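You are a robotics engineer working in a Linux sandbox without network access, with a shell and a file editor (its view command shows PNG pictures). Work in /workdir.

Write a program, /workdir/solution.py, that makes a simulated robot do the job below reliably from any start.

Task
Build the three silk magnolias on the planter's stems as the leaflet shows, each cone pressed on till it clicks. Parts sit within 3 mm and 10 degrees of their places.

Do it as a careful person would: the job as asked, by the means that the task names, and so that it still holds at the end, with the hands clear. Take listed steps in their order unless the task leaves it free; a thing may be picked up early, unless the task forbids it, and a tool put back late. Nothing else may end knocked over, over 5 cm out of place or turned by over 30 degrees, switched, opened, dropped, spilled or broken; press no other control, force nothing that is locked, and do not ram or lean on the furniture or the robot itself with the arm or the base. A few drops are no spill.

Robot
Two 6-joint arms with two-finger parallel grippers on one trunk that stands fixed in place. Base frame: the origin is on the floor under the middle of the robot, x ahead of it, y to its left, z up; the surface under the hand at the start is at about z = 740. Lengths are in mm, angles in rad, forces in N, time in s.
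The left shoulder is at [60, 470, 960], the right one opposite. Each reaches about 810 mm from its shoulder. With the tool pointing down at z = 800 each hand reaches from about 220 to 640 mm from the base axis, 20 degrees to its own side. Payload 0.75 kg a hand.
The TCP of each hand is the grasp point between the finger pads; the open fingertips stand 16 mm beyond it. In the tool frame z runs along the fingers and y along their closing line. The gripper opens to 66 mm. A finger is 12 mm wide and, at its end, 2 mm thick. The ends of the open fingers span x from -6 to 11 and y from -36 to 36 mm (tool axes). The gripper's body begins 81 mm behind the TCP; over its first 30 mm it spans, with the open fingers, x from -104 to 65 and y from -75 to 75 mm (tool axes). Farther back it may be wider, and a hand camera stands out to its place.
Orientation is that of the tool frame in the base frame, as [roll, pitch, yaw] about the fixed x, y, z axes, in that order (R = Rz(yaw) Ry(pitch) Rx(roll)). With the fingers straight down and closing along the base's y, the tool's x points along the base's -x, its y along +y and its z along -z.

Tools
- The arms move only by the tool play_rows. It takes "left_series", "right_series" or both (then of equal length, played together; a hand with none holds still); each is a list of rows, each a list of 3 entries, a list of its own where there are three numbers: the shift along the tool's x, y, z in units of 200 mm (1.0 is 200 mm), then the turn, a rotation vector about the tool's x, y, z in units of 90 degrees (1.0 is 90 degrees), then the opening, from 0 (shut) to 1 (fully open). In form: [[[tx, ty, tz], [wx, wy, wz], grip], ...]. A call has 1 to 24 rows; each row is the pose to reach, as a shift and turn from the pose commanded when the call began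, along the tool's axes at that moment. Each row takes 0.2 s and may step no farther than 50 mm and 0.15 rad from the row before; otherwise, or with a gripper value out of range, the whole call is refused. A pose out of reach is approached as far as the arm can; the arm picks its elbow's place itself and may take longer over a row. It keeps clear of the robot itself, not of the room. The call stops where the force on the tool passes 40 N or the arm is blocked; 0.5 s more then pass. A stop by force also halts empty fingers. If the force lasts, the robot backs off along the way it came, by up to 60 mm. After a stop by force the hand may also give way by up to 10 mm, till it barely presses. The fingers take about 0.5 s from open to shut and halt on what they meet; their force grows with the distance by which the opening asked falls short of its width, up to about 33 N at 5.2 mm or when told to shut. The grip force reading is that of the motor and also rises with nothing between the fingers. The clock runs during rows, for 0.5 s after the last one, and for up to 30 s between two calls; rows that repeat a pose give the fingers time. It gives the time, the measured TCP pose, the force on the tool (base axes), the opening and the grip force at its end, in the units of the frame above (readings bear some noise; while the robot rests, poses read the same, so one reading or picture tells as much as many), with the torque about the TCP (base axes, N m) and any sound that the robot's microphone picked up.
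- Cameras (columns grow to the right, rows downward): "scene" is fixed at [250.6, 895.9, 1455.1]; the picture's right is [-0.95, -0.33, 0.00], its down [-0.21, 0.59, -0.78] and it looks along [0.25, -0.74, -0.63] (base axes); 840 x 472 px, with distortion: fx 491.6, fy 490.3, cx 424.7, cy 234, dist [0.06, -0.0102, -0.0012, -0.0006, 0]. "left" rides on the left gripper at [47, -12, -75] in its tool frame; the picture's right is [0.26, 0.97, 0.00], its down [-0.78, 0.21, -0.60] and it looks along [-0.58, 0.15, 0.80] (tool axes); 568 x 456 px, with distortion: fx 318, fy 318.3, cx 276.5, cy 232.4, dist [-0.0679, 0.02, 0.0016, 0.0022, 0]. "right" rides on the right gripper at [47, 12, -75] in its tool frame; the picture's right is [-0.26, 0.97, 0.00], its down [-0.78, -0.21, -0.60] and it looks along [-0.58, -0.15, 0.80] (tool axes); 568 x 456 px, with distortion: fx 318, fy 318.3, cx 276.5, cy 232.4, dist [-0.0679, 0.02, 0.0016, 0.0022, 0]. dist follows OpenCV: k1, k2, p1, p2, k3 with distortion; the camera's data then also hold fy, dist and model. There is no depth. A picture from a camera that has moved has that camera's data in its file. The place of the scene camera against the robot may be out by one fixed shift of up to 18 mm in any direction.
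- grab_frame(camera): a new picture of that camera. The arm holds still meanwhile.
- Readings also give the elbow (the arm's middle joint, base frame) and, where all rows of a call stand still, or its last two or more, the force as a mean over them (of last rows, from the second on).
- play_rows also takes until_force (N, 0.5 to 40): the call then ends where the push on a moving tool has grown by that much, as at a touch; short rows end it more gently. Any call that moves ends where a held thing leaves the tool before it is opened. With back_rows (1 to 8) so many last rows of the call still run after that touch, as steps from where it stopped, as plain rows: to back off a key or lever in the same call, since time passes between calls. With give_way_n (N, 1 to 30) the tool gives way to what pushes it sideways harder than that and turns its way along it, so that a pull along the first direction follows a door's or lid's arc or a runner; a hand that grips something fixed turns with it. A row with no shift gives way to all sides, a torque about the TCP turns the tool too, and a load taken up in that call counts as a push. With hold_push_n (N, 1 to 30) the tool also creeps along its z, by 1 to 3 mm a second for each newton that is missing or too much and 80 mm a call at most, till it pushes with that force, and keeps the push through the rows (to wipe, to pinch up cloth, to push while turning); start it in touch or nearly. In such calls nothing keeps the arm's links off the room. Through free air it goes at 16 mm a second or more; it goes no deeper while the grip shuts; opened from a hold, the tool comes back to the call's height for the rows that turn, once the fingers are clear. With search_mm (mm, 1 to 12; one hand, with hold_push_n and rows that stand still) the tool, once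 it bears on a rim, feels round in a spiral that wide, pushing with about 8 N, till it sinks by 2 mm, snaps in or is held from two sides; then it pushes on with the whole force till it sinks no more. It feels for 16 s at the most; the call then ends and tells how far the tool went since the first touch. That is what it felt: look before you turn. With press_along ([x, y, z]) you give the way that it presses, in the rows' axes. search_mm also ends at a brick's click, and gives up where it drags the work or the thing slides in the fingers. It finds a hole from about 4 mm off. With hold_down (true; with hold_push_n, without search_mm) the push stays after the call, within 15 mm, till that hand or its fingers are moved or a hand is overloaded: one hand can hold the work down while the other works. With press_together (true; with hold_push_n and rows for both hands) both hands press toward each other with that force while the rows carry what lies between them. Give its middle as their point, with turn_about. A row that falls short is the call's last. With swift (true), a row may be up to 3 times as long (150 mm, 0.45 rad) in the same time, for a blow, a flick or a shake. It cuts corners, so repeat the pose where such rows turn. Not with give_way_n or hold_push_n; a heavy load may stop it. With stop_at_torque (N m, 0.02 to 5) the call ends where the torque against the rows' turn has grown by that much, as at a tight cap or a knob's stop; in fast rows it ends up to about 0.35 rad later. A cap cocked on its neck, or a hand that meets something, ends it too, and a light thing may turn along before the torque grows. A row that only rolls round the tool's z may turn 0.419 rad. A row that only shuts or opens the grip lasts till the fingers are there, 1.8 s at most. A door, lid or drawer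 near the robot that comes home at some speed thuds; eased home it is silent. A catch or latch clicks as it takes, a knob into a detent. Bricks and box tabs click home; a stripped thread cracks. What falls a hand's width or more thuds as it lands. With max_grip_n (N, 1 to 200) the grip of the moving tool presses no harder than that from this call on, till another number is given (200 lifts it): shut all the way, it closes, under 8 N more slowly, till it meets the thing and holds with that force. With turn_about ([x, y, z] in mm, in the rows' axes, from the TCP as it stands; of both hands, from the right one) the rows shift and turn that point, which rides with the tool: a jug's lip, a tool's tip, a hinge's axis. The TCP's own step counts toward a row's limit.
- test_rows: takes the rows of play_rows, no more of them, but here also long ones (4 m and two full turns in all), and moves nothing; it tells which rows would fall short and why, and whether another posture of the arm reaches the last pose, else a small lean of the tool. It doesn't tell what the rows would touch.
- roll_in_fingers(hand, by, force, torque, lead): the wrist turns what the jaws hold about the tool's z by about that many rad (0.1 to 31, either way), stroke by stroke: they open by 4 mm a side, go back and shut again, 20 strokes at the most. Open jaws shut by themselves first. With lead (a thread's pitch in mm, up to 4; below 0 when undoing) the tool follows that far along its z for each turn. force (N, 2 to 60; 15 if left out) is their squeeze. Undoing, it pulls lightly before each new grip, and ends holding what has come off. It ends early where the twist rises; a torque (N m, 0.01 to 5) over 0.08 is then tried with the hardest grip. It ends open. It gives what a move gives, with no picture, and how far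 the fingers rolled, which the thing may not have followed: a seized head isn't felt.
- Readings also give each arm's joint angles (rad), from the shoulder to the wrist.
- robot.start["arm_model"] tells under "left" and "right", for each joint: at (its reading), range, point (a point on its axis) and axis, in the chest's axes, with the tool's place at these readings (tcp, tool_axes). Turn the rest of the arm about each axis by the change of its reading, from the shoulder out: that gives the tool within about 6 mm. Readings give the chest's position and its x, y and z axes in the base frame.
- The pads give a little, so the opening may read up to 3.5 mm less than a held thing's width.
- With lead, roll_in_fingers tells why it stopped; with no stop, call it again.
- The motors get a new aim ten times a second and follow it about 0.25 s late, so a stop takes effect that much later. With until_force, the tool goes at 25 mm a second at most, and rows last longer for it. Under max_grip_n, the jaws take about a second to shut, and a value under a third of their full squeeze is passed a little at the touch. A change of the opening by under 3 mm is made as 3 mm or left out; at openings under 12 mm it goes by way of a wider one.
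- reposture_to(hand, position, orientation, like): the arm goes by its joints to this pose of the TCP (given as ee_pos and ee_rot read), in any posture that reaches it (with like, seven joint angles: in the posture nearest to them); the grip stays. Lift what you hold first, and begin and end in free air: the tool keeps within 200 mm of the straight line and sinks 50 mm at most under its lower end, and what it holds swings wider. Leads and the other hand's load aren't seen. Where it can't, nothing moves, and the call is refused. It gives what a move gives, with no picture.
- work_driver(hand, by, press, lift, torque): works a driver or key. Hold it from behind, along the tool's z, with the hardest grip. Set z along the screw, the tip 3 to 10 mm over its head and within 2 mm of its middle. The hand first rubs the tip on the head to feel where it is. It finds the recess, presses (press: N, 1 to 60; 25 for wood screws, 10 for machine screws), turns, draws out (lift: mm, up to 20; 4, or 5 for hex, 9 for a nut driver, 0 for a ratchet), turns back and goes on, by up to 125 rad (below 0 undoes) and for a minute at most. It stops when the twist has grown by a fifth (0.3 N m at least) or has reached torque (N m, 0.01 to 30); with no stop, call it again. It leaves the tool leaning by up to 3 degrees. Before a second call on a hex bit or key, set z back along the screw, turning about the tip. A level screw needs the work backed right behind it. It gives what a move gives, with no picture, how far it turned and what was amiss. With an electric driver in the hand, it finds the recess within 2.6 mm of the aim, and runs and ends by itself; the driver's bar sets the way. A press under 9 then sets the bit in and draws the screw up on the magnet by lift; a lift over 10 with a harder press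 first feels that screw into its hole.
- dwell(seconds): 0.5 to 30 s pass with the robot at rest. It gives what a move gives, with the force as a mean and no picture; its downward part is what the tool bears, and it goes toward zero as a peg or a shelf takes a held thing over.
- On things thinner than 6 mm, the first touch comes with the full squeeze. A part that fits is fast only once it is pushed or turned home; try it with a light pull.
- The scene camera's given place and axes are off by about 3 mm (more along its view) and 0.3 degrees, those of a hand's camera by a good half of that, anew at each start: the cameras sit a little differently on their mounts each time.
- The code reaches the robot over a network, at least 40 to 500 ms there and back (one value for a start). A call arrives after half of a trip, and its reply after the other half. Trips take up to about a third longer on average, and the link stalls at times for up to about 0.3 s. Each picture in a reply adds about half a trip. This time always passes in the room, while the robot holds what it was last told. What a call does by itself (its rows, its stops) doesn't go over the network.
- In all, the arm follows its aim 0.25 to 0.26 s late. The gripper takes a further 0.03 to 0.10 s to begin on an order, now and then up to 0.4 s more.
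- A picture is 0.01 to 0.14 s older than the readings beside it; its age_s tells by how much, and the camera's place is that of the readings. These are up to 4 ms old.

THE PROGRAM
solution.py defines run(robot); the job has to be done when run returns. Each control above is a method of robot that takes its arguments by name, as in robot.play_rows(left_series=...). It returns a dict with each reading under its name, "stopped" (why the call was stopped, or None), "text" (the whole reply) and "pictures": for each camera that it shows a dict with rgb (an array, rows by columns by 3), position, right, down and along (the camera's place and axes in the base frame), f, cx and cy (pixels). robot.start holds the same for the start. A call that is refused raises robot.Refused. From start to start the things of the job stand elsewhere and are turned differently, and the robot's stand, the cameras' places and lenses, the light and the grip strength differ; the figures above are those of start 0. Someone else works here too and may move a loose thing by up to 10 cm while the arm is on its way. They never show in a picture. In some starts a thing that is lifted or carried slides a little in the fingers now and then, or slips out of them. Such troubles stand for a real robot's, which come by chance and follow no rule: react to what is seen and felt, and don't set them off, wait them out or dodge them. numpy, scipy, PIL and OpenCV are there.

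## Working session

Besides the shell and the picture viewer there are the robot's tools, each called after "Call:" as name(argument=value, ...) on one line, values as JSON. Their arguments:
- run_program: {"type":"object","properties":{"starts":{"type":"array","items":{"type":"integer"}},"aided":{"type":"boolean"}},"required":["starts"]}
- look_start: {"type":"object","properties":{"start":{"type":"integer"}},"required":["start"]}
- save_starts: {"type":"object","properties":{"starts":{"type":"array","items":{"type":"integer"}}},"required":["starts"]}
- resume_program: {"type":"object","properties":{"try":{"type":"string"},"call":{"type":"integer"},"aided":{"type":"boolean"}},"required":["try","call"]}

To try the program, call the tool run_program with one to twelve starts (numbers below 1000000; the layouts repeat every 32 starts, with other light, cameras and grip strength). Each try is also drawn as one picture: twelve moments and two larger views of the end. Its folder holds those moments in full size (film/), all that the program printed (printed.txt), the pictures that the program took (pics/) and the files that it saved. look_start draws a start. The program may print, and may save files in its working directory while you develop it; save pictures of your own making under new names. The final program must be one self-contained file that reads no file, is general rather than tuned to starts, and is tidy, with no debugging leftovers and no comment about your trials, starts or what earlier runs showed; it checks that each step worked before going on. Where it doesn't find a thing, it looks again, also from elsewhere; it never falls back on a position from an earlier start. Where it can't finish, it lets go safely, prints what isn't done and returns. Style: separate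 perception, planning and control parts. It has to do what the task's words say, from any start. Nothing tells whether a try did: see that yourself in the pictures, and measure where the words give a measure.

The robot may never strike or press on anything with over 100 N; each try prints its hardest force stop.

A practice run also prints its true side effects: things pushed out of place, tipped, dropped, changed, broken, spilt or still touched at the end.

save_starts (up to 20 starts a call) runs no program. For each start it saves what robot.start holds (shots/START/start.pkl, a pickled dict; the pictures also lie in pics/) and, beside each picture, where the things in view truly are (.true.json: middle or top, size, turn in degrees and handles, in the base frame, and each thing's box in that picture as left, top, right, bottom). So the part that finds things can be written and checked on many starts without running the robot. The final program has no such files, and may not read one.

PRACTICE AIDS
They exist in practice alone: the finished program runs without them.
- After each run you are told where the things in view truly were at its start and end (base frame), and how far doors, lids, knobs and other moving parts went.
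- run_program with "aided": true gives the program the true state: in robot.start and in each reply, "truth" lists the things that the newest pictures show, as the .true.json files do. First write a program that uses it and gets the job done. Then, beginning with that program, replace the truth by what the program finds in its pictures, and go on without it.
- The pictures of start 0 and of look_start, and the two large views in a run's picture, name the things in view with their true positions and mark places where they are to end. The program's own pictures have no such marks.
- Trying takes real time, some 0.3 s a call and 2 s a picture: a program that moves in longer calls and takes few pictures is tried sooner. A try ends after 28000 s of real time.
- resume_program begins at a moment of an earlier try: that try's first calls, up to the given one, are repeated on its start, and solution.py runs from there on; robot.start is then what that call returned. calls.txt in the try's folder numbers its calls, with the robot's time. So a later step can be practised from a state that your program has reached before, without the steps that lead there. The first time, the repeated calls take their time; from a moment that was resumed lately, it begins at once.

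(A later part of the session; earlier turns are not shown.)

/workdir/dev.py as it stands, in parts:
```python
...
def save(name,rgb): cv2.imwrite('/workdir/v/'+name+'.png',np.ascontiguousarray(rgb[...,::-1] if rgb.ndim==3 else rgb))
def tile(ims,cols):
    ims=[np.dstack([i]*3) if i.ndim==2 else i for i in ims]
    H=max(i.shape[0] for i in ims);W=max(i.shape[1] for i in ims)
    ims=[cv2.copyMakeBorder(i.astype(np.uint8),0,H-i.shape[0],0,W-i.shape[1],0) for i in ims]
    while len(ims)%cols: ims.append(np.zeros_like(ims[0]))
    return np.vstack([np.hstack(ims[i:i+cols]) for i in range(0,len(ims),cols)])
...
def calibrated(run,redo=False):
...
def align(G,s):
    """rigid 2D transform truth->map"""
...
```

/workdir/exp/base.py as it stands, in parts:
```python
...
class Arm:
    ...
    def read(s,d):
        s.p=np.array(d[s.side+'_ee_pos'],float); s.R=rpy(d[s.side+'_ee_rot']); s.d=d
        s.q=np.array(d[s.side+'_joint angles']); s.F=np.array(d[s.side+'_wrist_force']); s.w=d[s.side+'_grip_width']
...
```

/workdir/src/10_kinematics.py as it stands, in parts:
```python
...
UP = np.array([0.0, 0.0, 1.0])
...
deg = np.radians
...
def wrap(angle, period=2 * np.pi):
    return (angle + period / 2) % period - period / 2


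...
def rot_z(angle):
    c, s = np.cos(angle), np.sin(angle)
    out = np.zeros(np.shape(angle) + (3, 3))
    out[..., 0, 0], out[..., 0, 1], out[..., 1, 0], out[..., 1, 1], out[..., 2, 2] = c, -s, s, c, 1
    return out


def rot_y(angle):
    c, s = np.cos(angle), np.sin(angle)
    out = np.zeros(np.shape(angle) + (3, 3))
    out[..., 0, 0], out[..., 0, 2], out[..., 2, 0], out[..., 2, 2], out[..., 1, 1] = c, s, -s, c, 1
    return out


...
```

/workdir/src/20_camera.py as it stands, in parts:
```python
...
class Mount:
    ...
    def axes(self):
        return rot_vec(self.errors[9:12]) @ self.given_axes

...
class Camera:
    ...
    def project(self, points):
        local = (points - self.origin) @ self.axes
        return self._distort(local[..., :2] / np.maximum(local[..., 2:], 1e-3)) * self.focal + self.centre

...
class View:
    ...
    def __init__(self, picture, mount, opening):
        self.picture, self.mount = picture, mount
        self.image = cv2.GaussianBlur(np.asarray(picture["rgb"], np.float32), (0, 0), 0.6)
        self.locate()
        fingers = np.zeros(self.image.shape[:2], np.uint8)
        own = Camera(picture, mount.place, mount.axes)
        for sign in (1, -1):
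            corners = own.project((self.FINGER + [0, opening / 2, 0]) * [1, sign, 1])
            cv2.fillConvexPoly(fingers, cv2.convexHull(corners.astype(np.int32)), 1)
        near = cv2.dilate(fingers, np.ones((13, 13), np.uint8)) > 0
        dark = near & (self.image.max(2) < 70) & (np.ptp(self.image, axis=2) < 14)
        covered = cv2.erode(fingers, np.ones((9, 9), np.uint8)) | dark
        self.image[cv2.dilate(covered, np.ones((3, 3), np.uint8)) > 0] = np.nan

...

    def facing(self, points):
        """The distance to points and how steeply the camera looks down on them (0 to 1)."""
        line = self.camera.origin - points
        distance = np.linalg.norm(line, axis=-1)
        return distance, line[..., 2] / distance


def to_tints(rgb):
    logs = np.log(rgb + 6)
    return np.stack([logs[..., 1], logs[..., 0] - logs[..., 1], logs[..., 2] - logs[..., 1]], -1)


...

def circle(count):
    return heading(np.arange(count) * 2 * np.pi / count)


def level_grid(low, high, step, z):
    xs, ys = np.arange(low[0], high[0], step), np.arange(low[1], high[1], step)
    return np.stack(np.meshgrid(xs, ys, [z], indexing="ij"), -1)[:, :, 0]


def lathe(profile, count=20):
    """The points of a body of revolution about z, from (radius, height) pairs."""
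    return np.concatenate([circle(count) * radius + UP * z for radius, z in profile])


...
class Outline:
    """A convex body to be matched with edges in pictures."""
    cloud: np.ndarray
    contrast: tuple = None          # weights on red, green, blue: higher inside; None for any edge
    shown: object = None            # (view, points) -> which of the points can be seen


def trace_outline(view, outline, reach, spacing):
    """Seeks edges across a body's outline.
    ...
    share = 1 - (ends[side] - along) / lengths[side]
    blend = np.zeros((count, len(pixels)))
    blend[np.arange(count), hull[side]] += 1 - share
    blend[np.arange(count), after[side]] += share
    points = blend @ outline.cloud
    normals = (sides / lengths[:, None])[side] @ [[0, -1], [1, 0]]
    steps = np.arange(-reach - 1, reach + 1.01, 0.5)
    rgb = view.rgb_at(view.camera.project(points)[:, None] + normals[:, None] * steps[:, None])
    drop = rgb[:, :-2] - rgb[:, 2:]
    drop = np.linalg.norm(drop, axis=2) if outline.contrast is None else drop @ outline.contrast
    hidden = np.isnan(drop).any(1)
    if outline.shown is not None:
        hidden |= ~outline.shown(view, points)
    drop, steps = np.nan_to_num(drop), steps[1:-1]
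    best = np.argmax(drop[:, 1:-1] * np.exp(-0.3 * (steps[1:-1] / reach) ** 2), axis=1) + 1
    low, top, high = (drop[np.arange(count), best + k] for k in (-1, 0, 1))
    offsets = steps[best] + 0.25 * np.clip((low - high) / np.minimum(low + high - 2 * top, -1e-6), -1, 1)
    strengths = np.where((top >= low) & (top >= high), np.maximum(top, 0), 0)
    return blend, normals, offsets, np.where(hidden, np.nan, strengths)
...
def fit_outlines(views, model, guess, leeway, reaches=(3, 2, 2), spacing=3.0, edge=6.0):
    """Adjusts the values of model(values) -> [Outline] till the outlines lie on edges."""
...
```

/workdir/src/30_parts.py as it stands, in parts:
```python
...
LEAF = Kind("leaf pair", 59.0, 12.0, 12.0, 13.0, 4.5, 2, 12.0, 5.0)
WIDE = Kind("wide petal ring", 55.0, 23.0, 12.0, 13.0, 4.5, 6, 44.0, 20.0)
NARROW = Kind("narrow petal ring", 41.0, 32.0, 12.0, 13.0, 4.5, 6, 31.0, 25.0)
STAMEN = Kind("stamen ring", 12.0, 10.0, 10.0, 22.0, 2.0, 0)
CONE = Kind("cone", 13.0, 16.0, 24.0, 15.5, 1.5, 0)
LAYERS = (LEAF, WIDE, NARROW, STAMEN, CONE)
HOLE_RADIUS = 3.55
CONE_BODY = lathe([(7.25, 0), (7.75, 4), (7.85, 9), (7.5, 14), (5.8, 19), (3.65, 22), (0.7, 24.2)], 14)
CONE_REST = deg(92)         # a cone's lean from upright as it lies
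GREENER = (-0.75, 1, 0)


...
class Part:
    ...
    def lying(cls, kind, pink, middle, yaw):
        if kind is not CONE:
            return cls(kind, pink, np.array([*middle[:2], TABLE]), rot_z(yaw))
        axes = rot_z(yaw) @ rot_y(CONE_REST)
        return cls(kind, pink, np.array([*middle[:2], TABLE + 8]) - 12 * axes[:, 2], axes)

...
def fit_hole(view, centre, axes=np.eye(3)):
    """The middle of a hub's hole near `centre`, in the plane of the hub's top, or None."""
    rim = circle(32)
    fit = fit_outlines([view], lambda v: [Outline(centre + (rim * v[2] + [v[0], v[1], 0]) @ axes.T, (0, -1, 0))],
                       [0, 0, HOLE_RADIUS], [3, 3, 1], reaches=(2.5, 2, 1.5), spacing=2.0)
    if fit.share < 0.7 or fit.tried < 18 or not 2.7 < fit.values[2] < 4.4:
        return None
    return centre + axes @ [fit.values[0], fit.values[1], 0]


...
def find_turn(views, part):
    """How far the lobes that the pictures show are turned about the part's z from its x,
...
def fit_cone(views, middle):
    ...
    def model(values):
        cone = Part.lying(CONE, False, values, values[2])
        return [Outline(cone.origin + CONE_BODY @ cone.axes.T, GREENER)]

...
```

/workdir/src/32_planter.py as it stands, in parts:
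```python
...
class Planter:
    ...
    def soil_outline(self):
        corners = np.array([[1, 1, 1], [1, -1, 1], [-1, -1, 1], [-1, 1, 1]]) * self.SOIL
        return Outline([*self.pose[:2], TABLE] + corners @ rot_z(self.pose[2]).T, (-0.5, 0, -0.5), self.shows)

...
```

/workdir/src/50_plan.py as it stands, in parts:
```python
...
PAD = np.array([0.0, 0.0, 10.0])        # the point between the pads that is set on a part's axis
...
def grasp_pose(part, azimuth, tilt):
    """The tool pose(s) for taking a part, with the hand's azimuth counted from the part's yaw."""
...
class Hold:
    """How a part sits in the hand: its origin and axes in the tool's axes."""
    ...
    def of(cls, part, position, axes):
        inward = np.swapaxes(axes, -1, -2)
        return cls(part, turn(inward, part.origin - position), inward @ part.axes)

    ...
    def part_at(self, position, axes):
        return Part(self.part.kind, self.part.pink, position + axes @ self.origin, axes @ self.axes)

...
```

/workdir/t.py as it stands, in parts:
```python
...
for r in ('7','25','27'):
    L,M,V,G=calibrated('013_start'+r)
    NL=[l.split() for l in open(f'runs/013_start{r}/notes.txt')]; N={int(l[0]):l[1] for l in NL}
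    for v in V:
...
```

View /workdir/v/c.png

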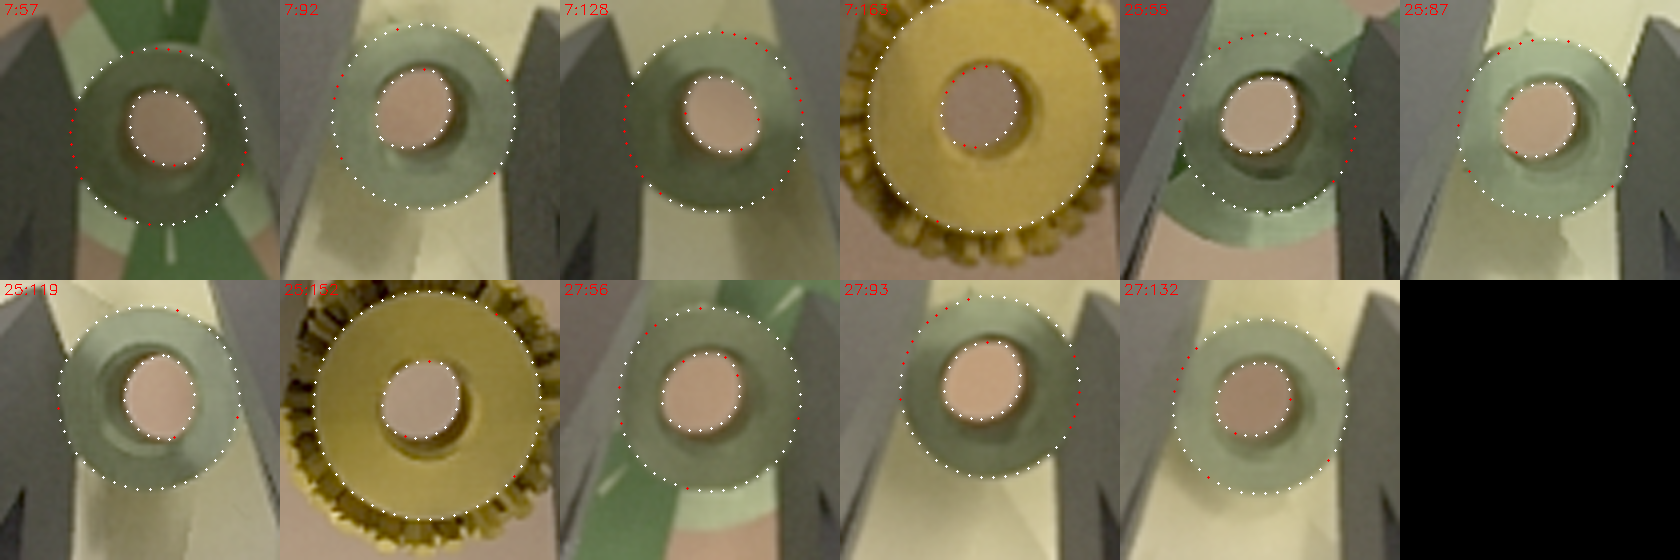

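```bash
cd /workdir; python3 - <<'E'
s=open('src/20_camera.py').read()
s=s.replace("""        dark = near & (self.image.max(2) < 70) & (np.ptp(self.image, axis=2) < 14)
""","""        dark = near & (self.image.max(2) < 70) & (np.ptp(self.image, axis=2) < 14) & (opening > 30)
""")
open('src/20_camera.py','w').write(s)
E
cat > t2.py <<'E'
exec(open('dev.py').read())
ims=[]
for r,ids in (('7',(188,190,199,201,209,227)),('25',(170,172,179,182,190,208)),('27',(190,198,210,219,222,248))):
    L,M,V,G=calibrated('013_start'+r); f,ang,_=align(G,int(r))
    N={int(l.split()[0]):l.split()[1] for l in open(f'runs/013_start{r}/notes.txt')}
    for v in V:
        tag=N.get(v.index)
        if v.index<min(ids)-3 or tag not in('hover','low','lifted','over','done') : continue
        T=min([t for t in v.truth if 'cone' in t['name']],key=lambda t:np.linalg.norm(t['centre']-v.hand[0]))
        if np.linalg.norm(T['centre']-v.hand[0])>90: continue
        c=np.r_[f(T['centre']),T['centre'][2]]; up=T['tilt']<20
        def cone(x,prof=None):
            ax=rot_z(deg(T['yaw'])+ang+x[3])@rot_y(CONE_REST) if not up else np.eye(3)
            return c+x[:3]+(CONE_BODY-UP*12)@ax.T
        F=fit_outlines([v],lambda x:[Outline(cone(x),None)],[0,0,0,0],[1,1,.5,.03],(6,4,3,2),2.,3.)
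        print(r,v.index,tag,T['tilt'],T['size'],F.values,F.found,F.tried)
        p=v.camera.project(c).astype(int); im=np.pad(np.array(v.picture['rgb']),((60,60),(60,60),(0,0)))
        a=im[p[1]+10:p[1]+110,p[0]+10:p[0]+110].astype(float); a=255*(a/255)**.55
        a=cv2.resize(a.astype(np.uint8),None,fx=3,fy=3,interpolation=cv2.INTER_CUBIC); cv2.putText(a,r+':'+str(v.index),(3,14),0,.5,(255,0,0),1)
        o=Outline(cone(F.values)); b,n,off,st=trace_outline(v,o,2,3); px=(v.camera.project(b@o.cloud)-p+50+.33)*3
        for x,s,ff in zip(px,st,off):
            if np.isfinite(s): cv2.circle(a,(int(x[0]),int(x[1])),1,(255,255,255) if abs(ff)<1 and s>3 else (255,0,0),-1)
        ims.append(a)
save('c',tile(ims,6))
E
python3 t2.py
```

```text
7 188 hover 92 [16.0, 16.0, 24.0] [-0.07 -0.06  0.07 -0.01] 43 90
7 190 low 92 [16.0, 16.0, 24.0] [-0.45 -0.19 -0.15 -0.02] 40 91
7 199 lifted 92 [16.0, 16.0, 24.0] [-0.49 -0.11 -0.09 -0.  ] 20 59
7 201 over 1 [16.0, 16.0, 24.0] [ 0.11 -0.52  0.14  0.  ] 40 71
7 227 done 0 [16.0, 16.0, 24.0] [-0.58 -0.59  0.04  0.  ] 30 69
25 171 hover 92 [16.0, 16.0, 24.0] [ 0.19 -0.38  0.17  0.  ] 45 92
25 173 low 92 [16.0, 16.0, 24.0] [-0.29  0.31  0.07 -0.  ] 48 94
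25 179 lifted 93 [16.0, 16.0, 24.0] [-0.26 -0.72  0.27  0.  ] 16 62
25 182 over 0 [16.0, 16.0, 24.0] [-0.2  -1.    0.02  0.  ] 42 69
25 208 done 0 [16.0, 16.0, 24.0] [ 0.89 -0.36  0.12  0.  ] 36 70
27 187 hover 92 [16.0, 16.0, 24.0] [ 1.03 -0.35  0.3   0.01] 49 77
27 189 low 92 [16.0, 16.0, 24.0] [ 1.2  -0.36  0.39  0.01] 59 97
27 198 lifted 93 [16.0, 16.0, 24.0] [ 0.15  0.02  0.06 -0.01] 16 60
27 208 hover 92 [16.0, 16.0, 24.0] [-0.72  0.05 -0.05  0.01] 26 93
27 210 low 92 [16.0, 16.0, 24.0] [-0.15  0.07 -0.   -0.  ] 16 98
27 219 lifted 91 [16.0, 16.0, 24.0] [ 0.14  0.15 -0.17  0.  ] 18 49
27 222 over 2 [16.0, 16.0, 24.0] [ 0.88 -1.16  0.15  0.  ] 33 59
27 248 done 0 [16.0, 16.0, 24.0] [ 0.59 -0.36  0.07  0.  ] 21 64
```

View /workdir/v/c.png

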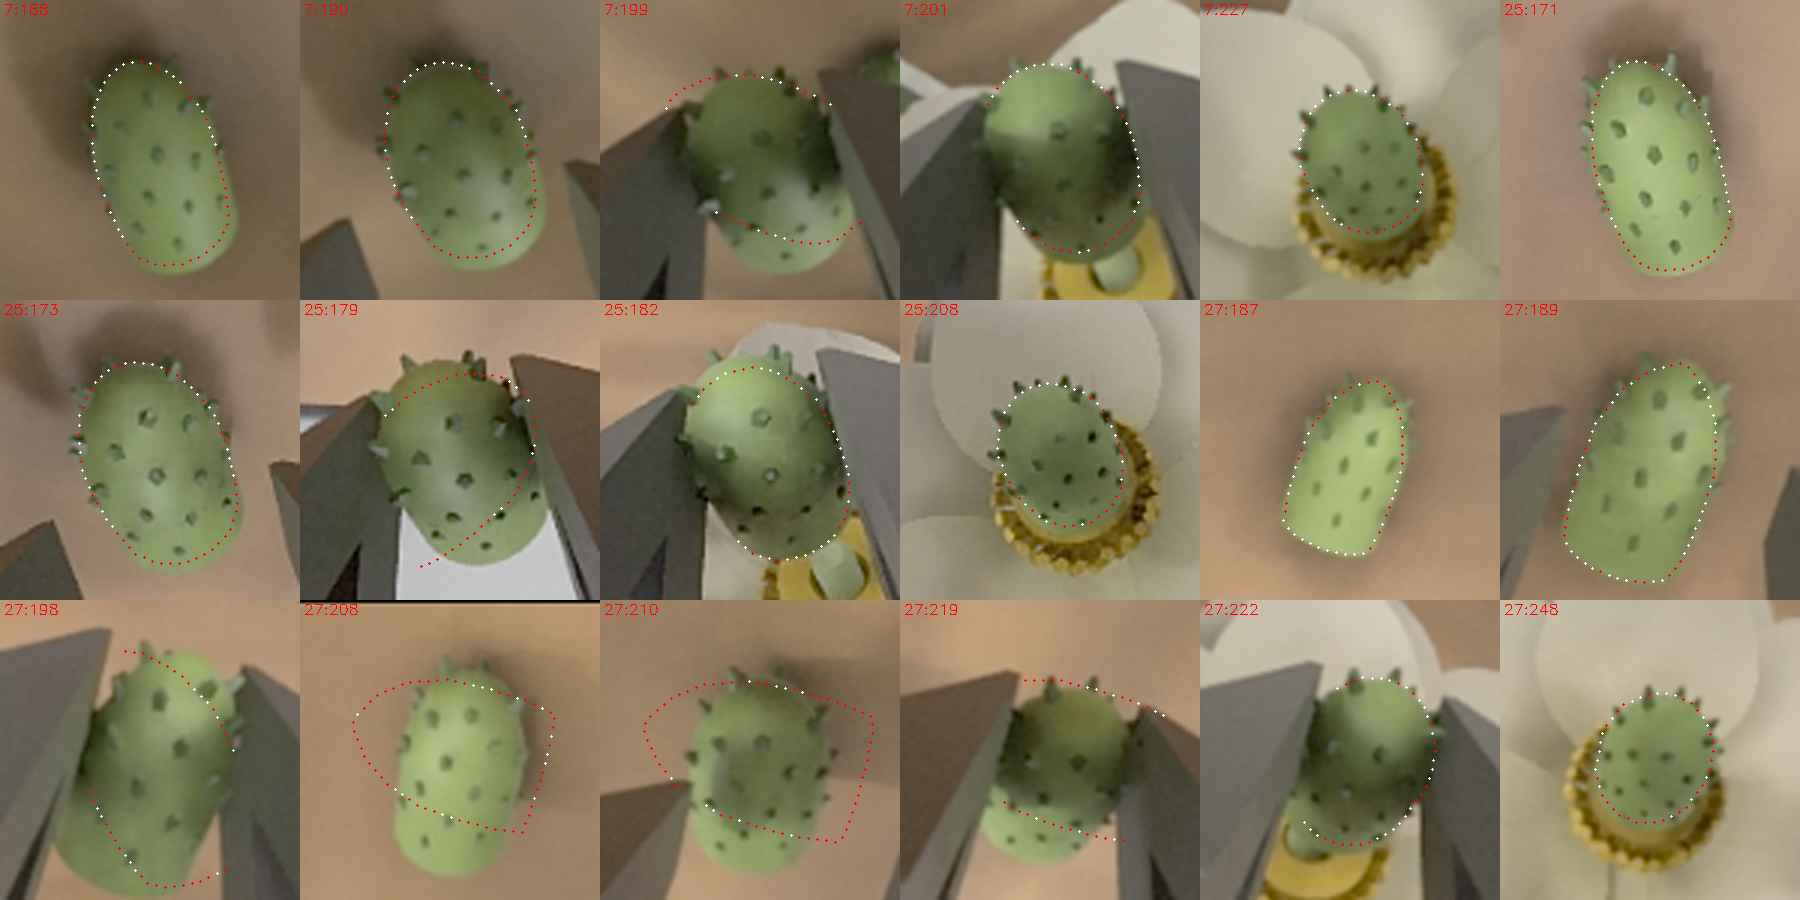

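```bash
cd /workdir; cat > t3.py <<'E'
exec(open('dev.py').read())
items=[]
for r,ids in (('7',(188,190,201,227)),('25',(171,173,182,208)),('27',(187,189,222,248))):
    L,M,V,G=calibrated('013_start'+r); f,ang,_=align(G,int(r))
    for v in V:
        if v.index in ids:
            T=min([t for t in v.truth if 'cone' in t['name']],key=lambda t:np.linalg.norm(t['centre']-v.hand[0]))
            items.append([v,np.r_[f(T['centre']),T['centre'][2]],T['tilt']<20,deg(T['yaw'])+ang,np.zeros(4),r])
Z=np.array([0,8,12,16,19,21.5,23.2,24]); Rr=np.array([8,8,7.8,7,5.8,4.1,2.3,0.5])
def cone(it,x,R):
    ax=rot_z(it[3]+x[3])@rot_y(deg(90)) if not it[2] else np.eye(3)
    return it[1]+x[:3]+(lathe(list(zip(R,Z)),24)-UP*12)@ax.T
for rep in range(6):
    for it in items: it[4]=fit_outlines([it[0]],lambda x:[Outline(cone(it,x,Rr),GREENER)],it[4]*.0,[1,1,.4,.03],(6,4,3,2),2.,3.).values
    N=np.eye(len(Rr))*4;b=np.zeros(len(Rr))
    for it in items:
        v=it[0];bl,n,off,st=trace_outline(v,Outline(cone(it,it[4],Rr),GREENER),3,2); p0=v.camera.project(bl@cone(it,it[4],Rr))
        J=np.array([((v.camera.project(bl@cone(it,it[4],Rr+.01*e))-p0)*n).sum(1)*100 for e in np.eye(len(Rr))]).T
        w=np.nan_to_num(st**2/(st**2+9))/(1+(off/.7)**2)**1.5; N+=(J.T*w)@J; b+=(J.T*w)@off
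    Rr+=np.linalg.solve(N,b); print(Rr)
ims=[]
for it in items:
    v=it[0]; p=v.camera.project(it[1]).astype(int); im=np.pad(np.array(v.picture['rgb']),((60,60),(60,60),(0,0)))
    a=im[p[1]+10:p[1]+110,p[0]+10:p[0]+110].astype(float); a=255*(a/255)**.55
    a=cv2.resize(a.astype(np.uint8),None,fx=2.5,fy=2.5,interpolation=cv2.INTER_CUBIC); cv2.putText(a,it[5]+':'+str(v.index),(3,14),0,.5,(255,0,0),1)
    o=Outline(cone(it,it[4],Rr),GREENER); b,n,off,st=trace_outline(v,o,2,3); px=(v.camera.project(b@o.cloud)-p+50+.3)*2.5
    for x,s,ff in zip(px,st,off):
        if np.isfinite(s): cv2.circle(a,(int(x[0]),int(x[1])),1,(255,255,255) if abs(ff)<1 and s>3 else (255,0,0),-1)
    ims.append(a); print(it[4])
save('c',tile(ims,6))
E
python3 t3.py
```

```text
[8.02 7.95 7.84 7.05 5.87 4.15 2.4  0.63]
[8.03 7.91 7.87 7.14 5.9  4.19 2.55 0.72]
[8.02 7.91 7.87 7.19 5.94 4.23 2.67 0.86]
[8.02 7.91 7.87 7.22 5.98 4.26 2.75 0.91]
[8.01 7.91 7.87 7.25 6.01 4.29 2.79 1.06]
[8.01 7.91 7.87 7.28 6.03 4.33 2.82 1.21]
[-0.05  0.68  0.17  0.01]
[-0.11  0.89  0.36  0.01]
[ 0.01 -0.31  0.01  0.  ]
[-0.92 -0.49 -0.06  0.  ]
[ 0.15 -0.71  0.09  0.  ]
[ 0.2  -0.63  0.11 -0.  ]
[ 0.96 -0.63  0.1   0.  ]
[ 0.63 -0.25  0.01  0.  ]
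[ 0.75 -0.1   0.08  0.  ]
[ 0.95  0.14  0.21 -0.01]
[ 0.33 -0.81  0.03  0.  ]
[ 0.48 -0.73 -0.04  0.  ]
```

View /workdir/v/c.png

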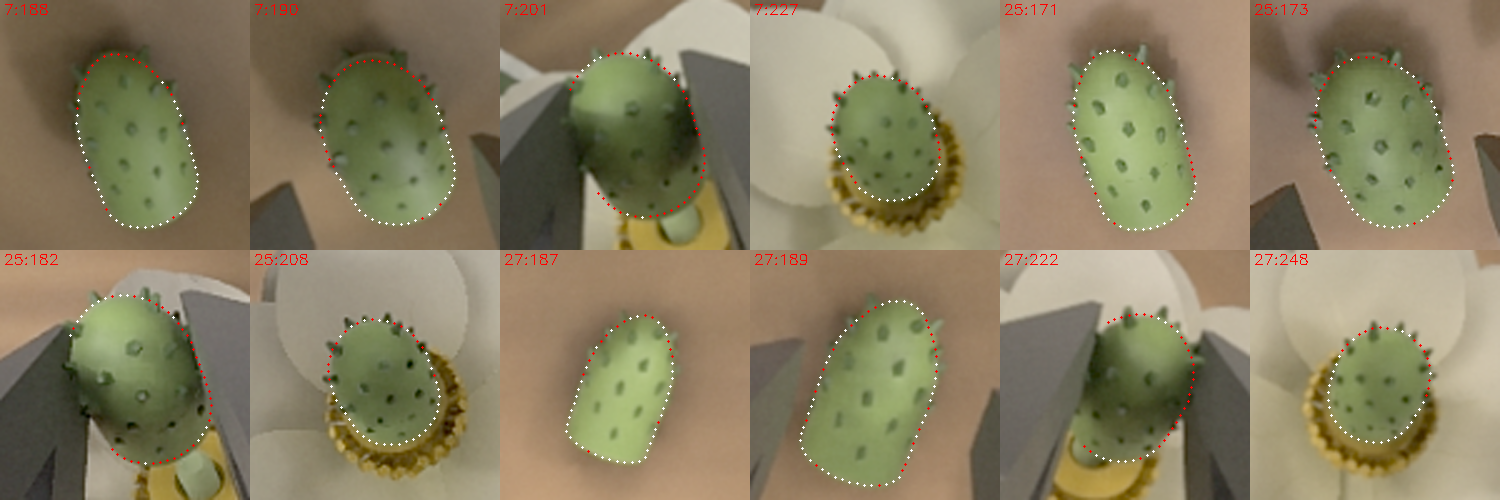

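```bash
cd /workdir; python3 - <<'E'
s=open('src/20_camera.py').read()
s=s.replace("""    contrast: tuple = None          # weights on red, green, blue: higher inside; None for any edge
""","""    contrast: object = None         # colours -> a value that is higher inside; None for any edge
""")
s=s.replace("""    drop = rgb[:, :-2] - rgb[:, 2:]
    drop = np.linalg.norm(drop, axis=2) if outline.contrast is None else drop @ outline.contrast
""","""    if outline.contrast is None:
        drop = np.linalg.norm(rgb[:, :-2] - rgb[:, 2:], axis=2)
    else:
        drop = outline.contrast(rgb[:, :-2]) - outline.contrast(rgb[:, 2:])
""")
s=s.replace('''def circle(count):''','''def darkness(rgb):
    return -rgb.mean(-1)


def greenness(rgb):
    return to_tints(rgb) @ [0, -40, -12]


def circle(count):''')
s=s.replace('''    def facing(self, points):''','''    def scale(self, point):
        """Pixels per mm at a point."""
        return self.camera.focal[0] / np.linalg.norm(point - self.camera.origin)

    def facing(self, points):''')
open('src/20_camera.py','w').write(s)
s=open('src/32_planter.py').read()
s=s.replace("(-0.5, 0, -0.5), self.shows","darkness, self.shows")
open('src/32_planter.py','w').write(s)
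s=open('src/30_parts.py').read()
s=s.replace("HOLE_RADIUS = 3.55","HOLE_RADIUS = 3.6")
s=s.replace("lathe([(7.25, 0), (7.75, 4), (7.85, 9), (7.5, 14), (5.8, 19), (3.65, 22), (0.7, 24.2)], 14)","lathe([(8.0, 0), (7.9, 12), (7.2, 16), (6.0, 19), (4.25, 21.5), (2.6, 23.2), (0.7, 24)])")
s=s.replace("GREENER = (-0.75, 1, 0)\n","")
s=s.replace("(0, -1, 0))],","darkness)],").replace("@ cone.axes.T, GREENER)","@ cone.axes.T, greenness)")
open('src/30_parts.py','w').write(s)
E
cat > draft.py <<'E'
def held_outlines(part):
    """The edges of a part that show while it is between the fingers."""
    if part.kind is CONE:
        return [Outline(part.origin + CONE_BODY @ part.axes.T, greenness)]

    def rim(radius, height):
        return part.origin + lathe([(radius, height)], 32) @ part.axes.T

    def through(height):
        def shown(view, points):
            eye, points = ((p - part.origin) @ part.axes for p in (view.camera.origin, points))
            crossing = eye + (points - eye) * (height - eye[2]) / (points[:, 2:] - eye[2])
            return np.hypot(crossing[:, 0], crossing[:, 1]) < HOLE_RADIUS
        return shown

    top, bottom = part.kind.hub, 1.0
    return [Outline(rim(9.05 if part.kind is STAMEN else 7.05, top)),
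            Outline(rim(HOLE_RADIUS, top), None, through(bottom)),
            Outline(rim(HOLE_RADIUS, bottom), None, through(top))]

def fit_hold(view, hold):
    def moved(values):
        swing = rot_y(values[3])
        return Hold(hold.part, PAD + values[:3] + swing @ (hold.origin - PAD), swing @ hold.axes)
    def model(values): return held_outlines(moved(values).part_at(*view.hand))
    F=fit_outlines([view],model,[0,0,0,0],[1.5,.7,1.5,.05],(5,3,2,2),2.,3.)
    return moved(F.values),F

def find_pin_tip(view, expected):
    grid = level_grid(expected[:2] - 6, expected[:2] + 6, 0.2, expected[2])
    light = np.nan_to_num(view.tints(grid)[0], nan=3.0)
    radius = np.hypot(*np.mgrid[-14:15, -14:15]) * 0.2
    spot, halo = radius < 1.4, (radius > 2.1) & (radius < 2.8)
    depth = cv2.filter2D(light, -1, halo / halo.sum() - spot / spot.sum())
    depth[np.linalg.norm(grid - expected, axis=2) > 3.2] = 0
    print('   depth %.2f'%depth.max(),end='')
    return grid.reshape(-1, 3)[np.argmax(depth)] if depth.max() > 0.25 else None

def lobe_edges(view, part):
    kind = part.kind
    radii = np.linspace(16, kind.radius + 2, 24)[:, None, None]
    tints = view.tints(part.origin + (radii * circle(360) + UP * kind.brim * (radii / kind.radius) ** 2) @ part.axes.T)
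    edges = np.tanh(np.linalg.norm(np.roll(tints, 1, 2) - np.roll(tints, -1, 2), axis=0) / 0.15)
    seen = ndimage.minimum_filter(np.isfinite(edges), (3, 15), mode=("nearest", "wrap"))
    edges = np.nan_to_num(edges)
    return seen * (edges - ndimage.uniform_filter1d(edges, 15, mode="wrap"))

def turn_between(a,b):
    match = np.fft.irfft(np.fft.rfft(b) * np.conj(np.fft.rfft(a))).sum(0)/np.sqrt((a**2).sum()*(b**2).sum())
    steps=np.arange(-50,51); k=np.argmax(match[steps]); m=match[steps].copy(); m[max(k-5,0):k+6]=0
    return steps[k],match[steps][k],m.max()
E
cat > t.py <<'E'
exec(open('dev.py').read())
exec(open('draft.py').read())
ims=[]
KK=[LEAF,WIDE,NARROW,STAMEN,CONE]
for r in ('7','25','27'):
    L,M,V,G=calibrated('013_start'+r); f,ang,_=align(G,int(r))
    NL=[l.split() for l in open(f'runs/013_start{r}/notes.txt')]; N={int(l[0]):l[1] for l in NL}
    for v in V:
        tag=N.get(v.index)
        if tag=='hover':
            l=[l for l in open(f'runs/013_start{r}/notes.txt') if l.startswith(f'{v.index} hover')][0]; kind=[k for k in KK if k.name in l][0]
            az,ti=deg(np.array(l.split('[')[1].split(']')[0].split(),float))
        if tag=='shut':
            p=Part.lying(kind,False,np.zeros(3),0); pos,ax=grasp_pose(p,az,ti); pos[2]=v.hand[0][2]; h0=Hold.of(p,pos,ax)
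        if tag in('lifted,','lifted','over','trimmed','open'):
            t=time.time(); h,F=fit_hold(v,h0) if tag!='open' else (h,F)
            q=h.part_at(*v.hand); tip=find_pin_tip(v,q.origin-UP*(3 if tag=='trimmed' else 18)) if tag in('trimmed','over') and kind is not CONE else None
            o=''
            if kind.lobes:
                T=min([t for t in v.truth if kind.name in t['name']],key=lambda t:np.linalg.norm(t['centre']-v.hand[0]))
                e=lobe_edges(v,q)
                if tag.startswith('lift'): e0=e
                a,m=find_turn([v],q); o='true %.0f colour %.0f(%.2f) rel %d(%.2f/%.2f)'%(np.degrees(wrap(deg(T['yaw'])+ang-q.yaw,2*np.pi/kind.lobes)),np.degrees(a),m,*turn_between(e0,e))
            print(r,v.index,kind.name[:4],tag[:4],F.values[:3],'%.1f'%np.degrees(F.values[3]),F.found,F.tried,None if tip is None else (tip-q.origin)[:2],o)
E
python3 t.py
```

```text
7 57 leaf lift [-1.62  0.6  -0.96] -0.2 69 84 None true -1 colour -1(0.84) rel 0(1.00/0.13)
   depth 0.387 59 leaf over [-1.63  0.59 -0.95] -0.4 68 84 [1.8 0.2] true -1 colour -2(0.75) rel 0(0.48/0.11)
   depth 1.417 67 leaf trim [-1.45  0.52 -1.06] -0.6 57 84 [0.8 1.4] true -1 colour -2(0.75) rel 0(0.45/0.12)
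7 76 leaf open [-1.45  0.52 -1.06] -0.6 57 84 None true -18 colour -15(0.65) rel -18(0.32/0.11)
7 92 wide lift [-0.47  0.21  0.28] 0.4 63 80 None true 1 colour 3(0.67) rel 0(1.00/0.05)
   depth 0.217 95 wide over [-0.72  0.33  0.55] 0.3 63 80 None true 0 colour 2(0.68) rel 0(0.50/0.04)
   depth 1.187 103 wide trim [-0.77  0.32  0.67] -0.1 61 80 [-0.4 -2.4] true 1 colour 2(0.69) rel 0(0.47/0.03)
7 112 wide open [-0.77  0.32  0.67] -0.1 61 80 None true 0 colour 1(0.67) rel -3(0.16/0.04)
7 128 narr lift [-0.61  0.6  -0.03] -0.3 62 79 None true -1 colour -1(0.69) rel 0(1.00/0.10)
   depth 0.167 130 narr over [-0.79  0.55  0.25] -0.3 74 81 None true -0 colour -0(0.66) rel 0(0.51/0.05)
   depth 1.177 138 narr trim [-0.9   0.53  0.4 ] -0.3 68 81 [1.  1.6] true -1 colour -0(0.69) rel 0(0.42/0.05)
7 147 narr open [-0.9   0.53  0.4 ] -0.3 68 81 None true -2 colour 2(0.55) rel -1(0.30/0.07)
7 163 stam lift [ 0.32  0.31 -0.39] -0.2 94 107 None 
   depth 0.107 165 stam over [ 0.26  0.31 -0.44] 0.0 99 106 None 
   depth 1.417 173 stam trim [ 0.24  0.32 -0.46] 0.3 97 106 [-0.8 -1.2] 
7 180 stam open [ 0.24  0.32 -0.46] 0.3 97 106 None 
7 199 cone lift [-0.63  0.49 -0.37] -1.7 38 64 None 
7 201 cone over [-0.27  0.04 -0.41] -1.5 27 73 None 
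7 209 cone trim [-0.79  0.22 -0.02] -0.5 43 69 None 
7 224 cone open [-0.79  0.22 -0.02] -0.5 43 69 None 
25 55 leaf lift [-0.03  0.59 -1.12] 0.8 56 73 None true -1 colour 0(0.94) rel 0(1.00/0.07)
   depth 0.2725 57 leaf over [-0.31  0.65 -0.63] 0.4 57 74 [-3.   0.4] true -0 colour 0(0.83) rel 0(0.39/0.05)
   depth 1.7125 63 leaf trim [-0.27  0.65 -0.71] 0.5 57 74 [-0.2 -0.4] true -1 colour 0(0.81) rel 0(0.36/0.06)
25 72 leaf open [-0.27  0.65 -0.71] 0.5 57 74 None true -1 colour 1(0.79) rel 0(0.29/0.05)
25 87 wide lift [-0.58  0.47 -0.77] 0.7 60 71 None true 0 colour 3(0.64) rel 0(1.00/0.06)
   depth 0.3325 89 wide over [-0.77  0.52 -0.48] 0.2 67 72 [-2.   0.2] true -0 colour 1(0.66) rel 0(0.56/0.05)
   depth 1.6725 94 wide trim [-0.76  0.54 -0.5 ] 0.4 58 72 [-1.   0.4] true -0 colour 1(0.66) rel 0(0.54/0.05)
25 103 wide open [-0.76  0.54 -0.5 ] 0.4 58 72 None true 1 colour 0(0.63) rel 3(0.27/0.06)
25 119 narr lift [-0.1   0.24 -0.37] 0.7 75 82 None true 1 colour 1(0.67) rel 0(1.00/0.04)
   depth 0.2825 122 narr over [-0.25  0.21 -0.23] 0.5 76 82 [-2.4 -2. ] true 1 colour 2(0.68) rel 0(0.52/0.10)
   depth 1.0625 124 narr trim [-0.27  0.23 -0.21] 0.3 70 81 [-0.8  2.6] true 1 colour 2(0.68) rel 0(0.50/0.07)
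25 133 narr open [-0.27  0.23 -0.21] 0.3 70 81 None true 2 colour 1(0.61) rel 6(0.09/0.05)
25 152 stam lift [-0.47  0.7  -0.76] 0.7 113 118 None 
   depth 0.1825 154 stam over [-0.48  0.7  -0.79] 0.5 116 119 None 
   depth 1.2725 156 stam trim [-0.51  0.72 -0.74] 0.4 113 119 [-0.   0.8] 
25 163 stam open [-0.51  0.72 -0.74] 0.4 113 119 None 
25 179 cone lift [0.12 0.03 0.15] -0.2 40 73 None 
25 182 cone over [ 0.43 -0.24 -0.09] -1.5 37 74 None 
25 190 cone trim [ 0.32  0.05 -0.11] -1.2 28 73 None 
25 205 cone open [ 0.32  0.05 -0.11] -1.2 28 73 None 
27 56 leaf lift [ 0.63  0.28 -1.4 ] -0.3 71 76 None true 1 colour 2(0.93) rel 0(1.00/0.09)
   depth 0.2027 58 leaf over [ 0.66  0.27 -1.52] -0.2 69 74 None true 1 colour 2(0.92) rel 0(0.65/0.10)
   depth 1.0927 66 leaf trim [ 0.59  0.28 -1.43] -0.3 65 75 [ 0.6 -0.2] true 1 colour 2(0.92) rel 0(0.64/0.12)
27 75 leaf open [ 0.59  0.28 -1.43] -0.3 65 75 None true 1 colour 3(0.90) rel 0(0.42/0.11)
27 93 wide lift [ 1.44  0.33 -1.21] 0.2 59 75 None true 1 colour 1(0.71) rel 0(1.00/0.04)
   depth 0.2327 96 wide over [ 1.47  0.32 -1.33] -0.1 59 76 None true 1 colour 0(0.69) rel 0(0.63/0.05)
   depth 1.0927 104 wide trim [ 1.47  0.33 -1.3 ] -0.2 53 76 [-0.8 -1.8] true 1 colour 0(0.69) rel 0(0.64/0.05)
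27 113 wide open [ 1.47  0.33 -1.3 ] -0.2 53 76 None true 0 colour 5(0.50) rel 4(0.08/0.08)
27 132 narr lift [-0.7   0.2  -0.96] 0.0 74 78 None true 1 colour 0(0.72) rel 0(1.00/0.07)
   depth 0.1027 135 narr over [-0.83  0.19 -0.77] -0.2 59 78 None true 1 colour 1(0.70) rel 0(0.67/0.05)
   depth 1.6127 141 narr trim [-0.87  0.2  -0.69] -0.6 64 79 [-0.8 -0.4] true 1 colour 1(0.70) rel 0(0.61/0.06)
27 150 narr open [-0.87  0.2  -0.69] -0.6 64 79 None true 1 colour 5(0.57) rel 4(0.09/0.07)
27 168 stam lift [ 0.88  0.29 -0.78] 0.1 118 121 None 
   depth 0.0927 170 stam over [ 0.87  0.31 -0.82] -0.2 111 121 None 
   depth 1.4027 175 stam trim [ 0.9   0.3  -0.87] -0.4 102 120 [0.4 0.2] 
27 182 stam open [ 0.9   0.3  -0.87] -0.4 102 120 None 
27 198 cone lift [-1.1   0.15 -0.77] -0.5 46 69 None 
27 219 cone lift [-0.59 -0.3   0.07] -0.1 13 63 None 
27 222 cone over [-0.54 -0.39  0.1 ] -0.2 10 63 None 
27 230 cone trim [-0.43 -0.22 -0.01] -0.2 6 63 None 
27 245 cone open [-0.43 -0.22 -0.01] -0.2 6 63 None 
```

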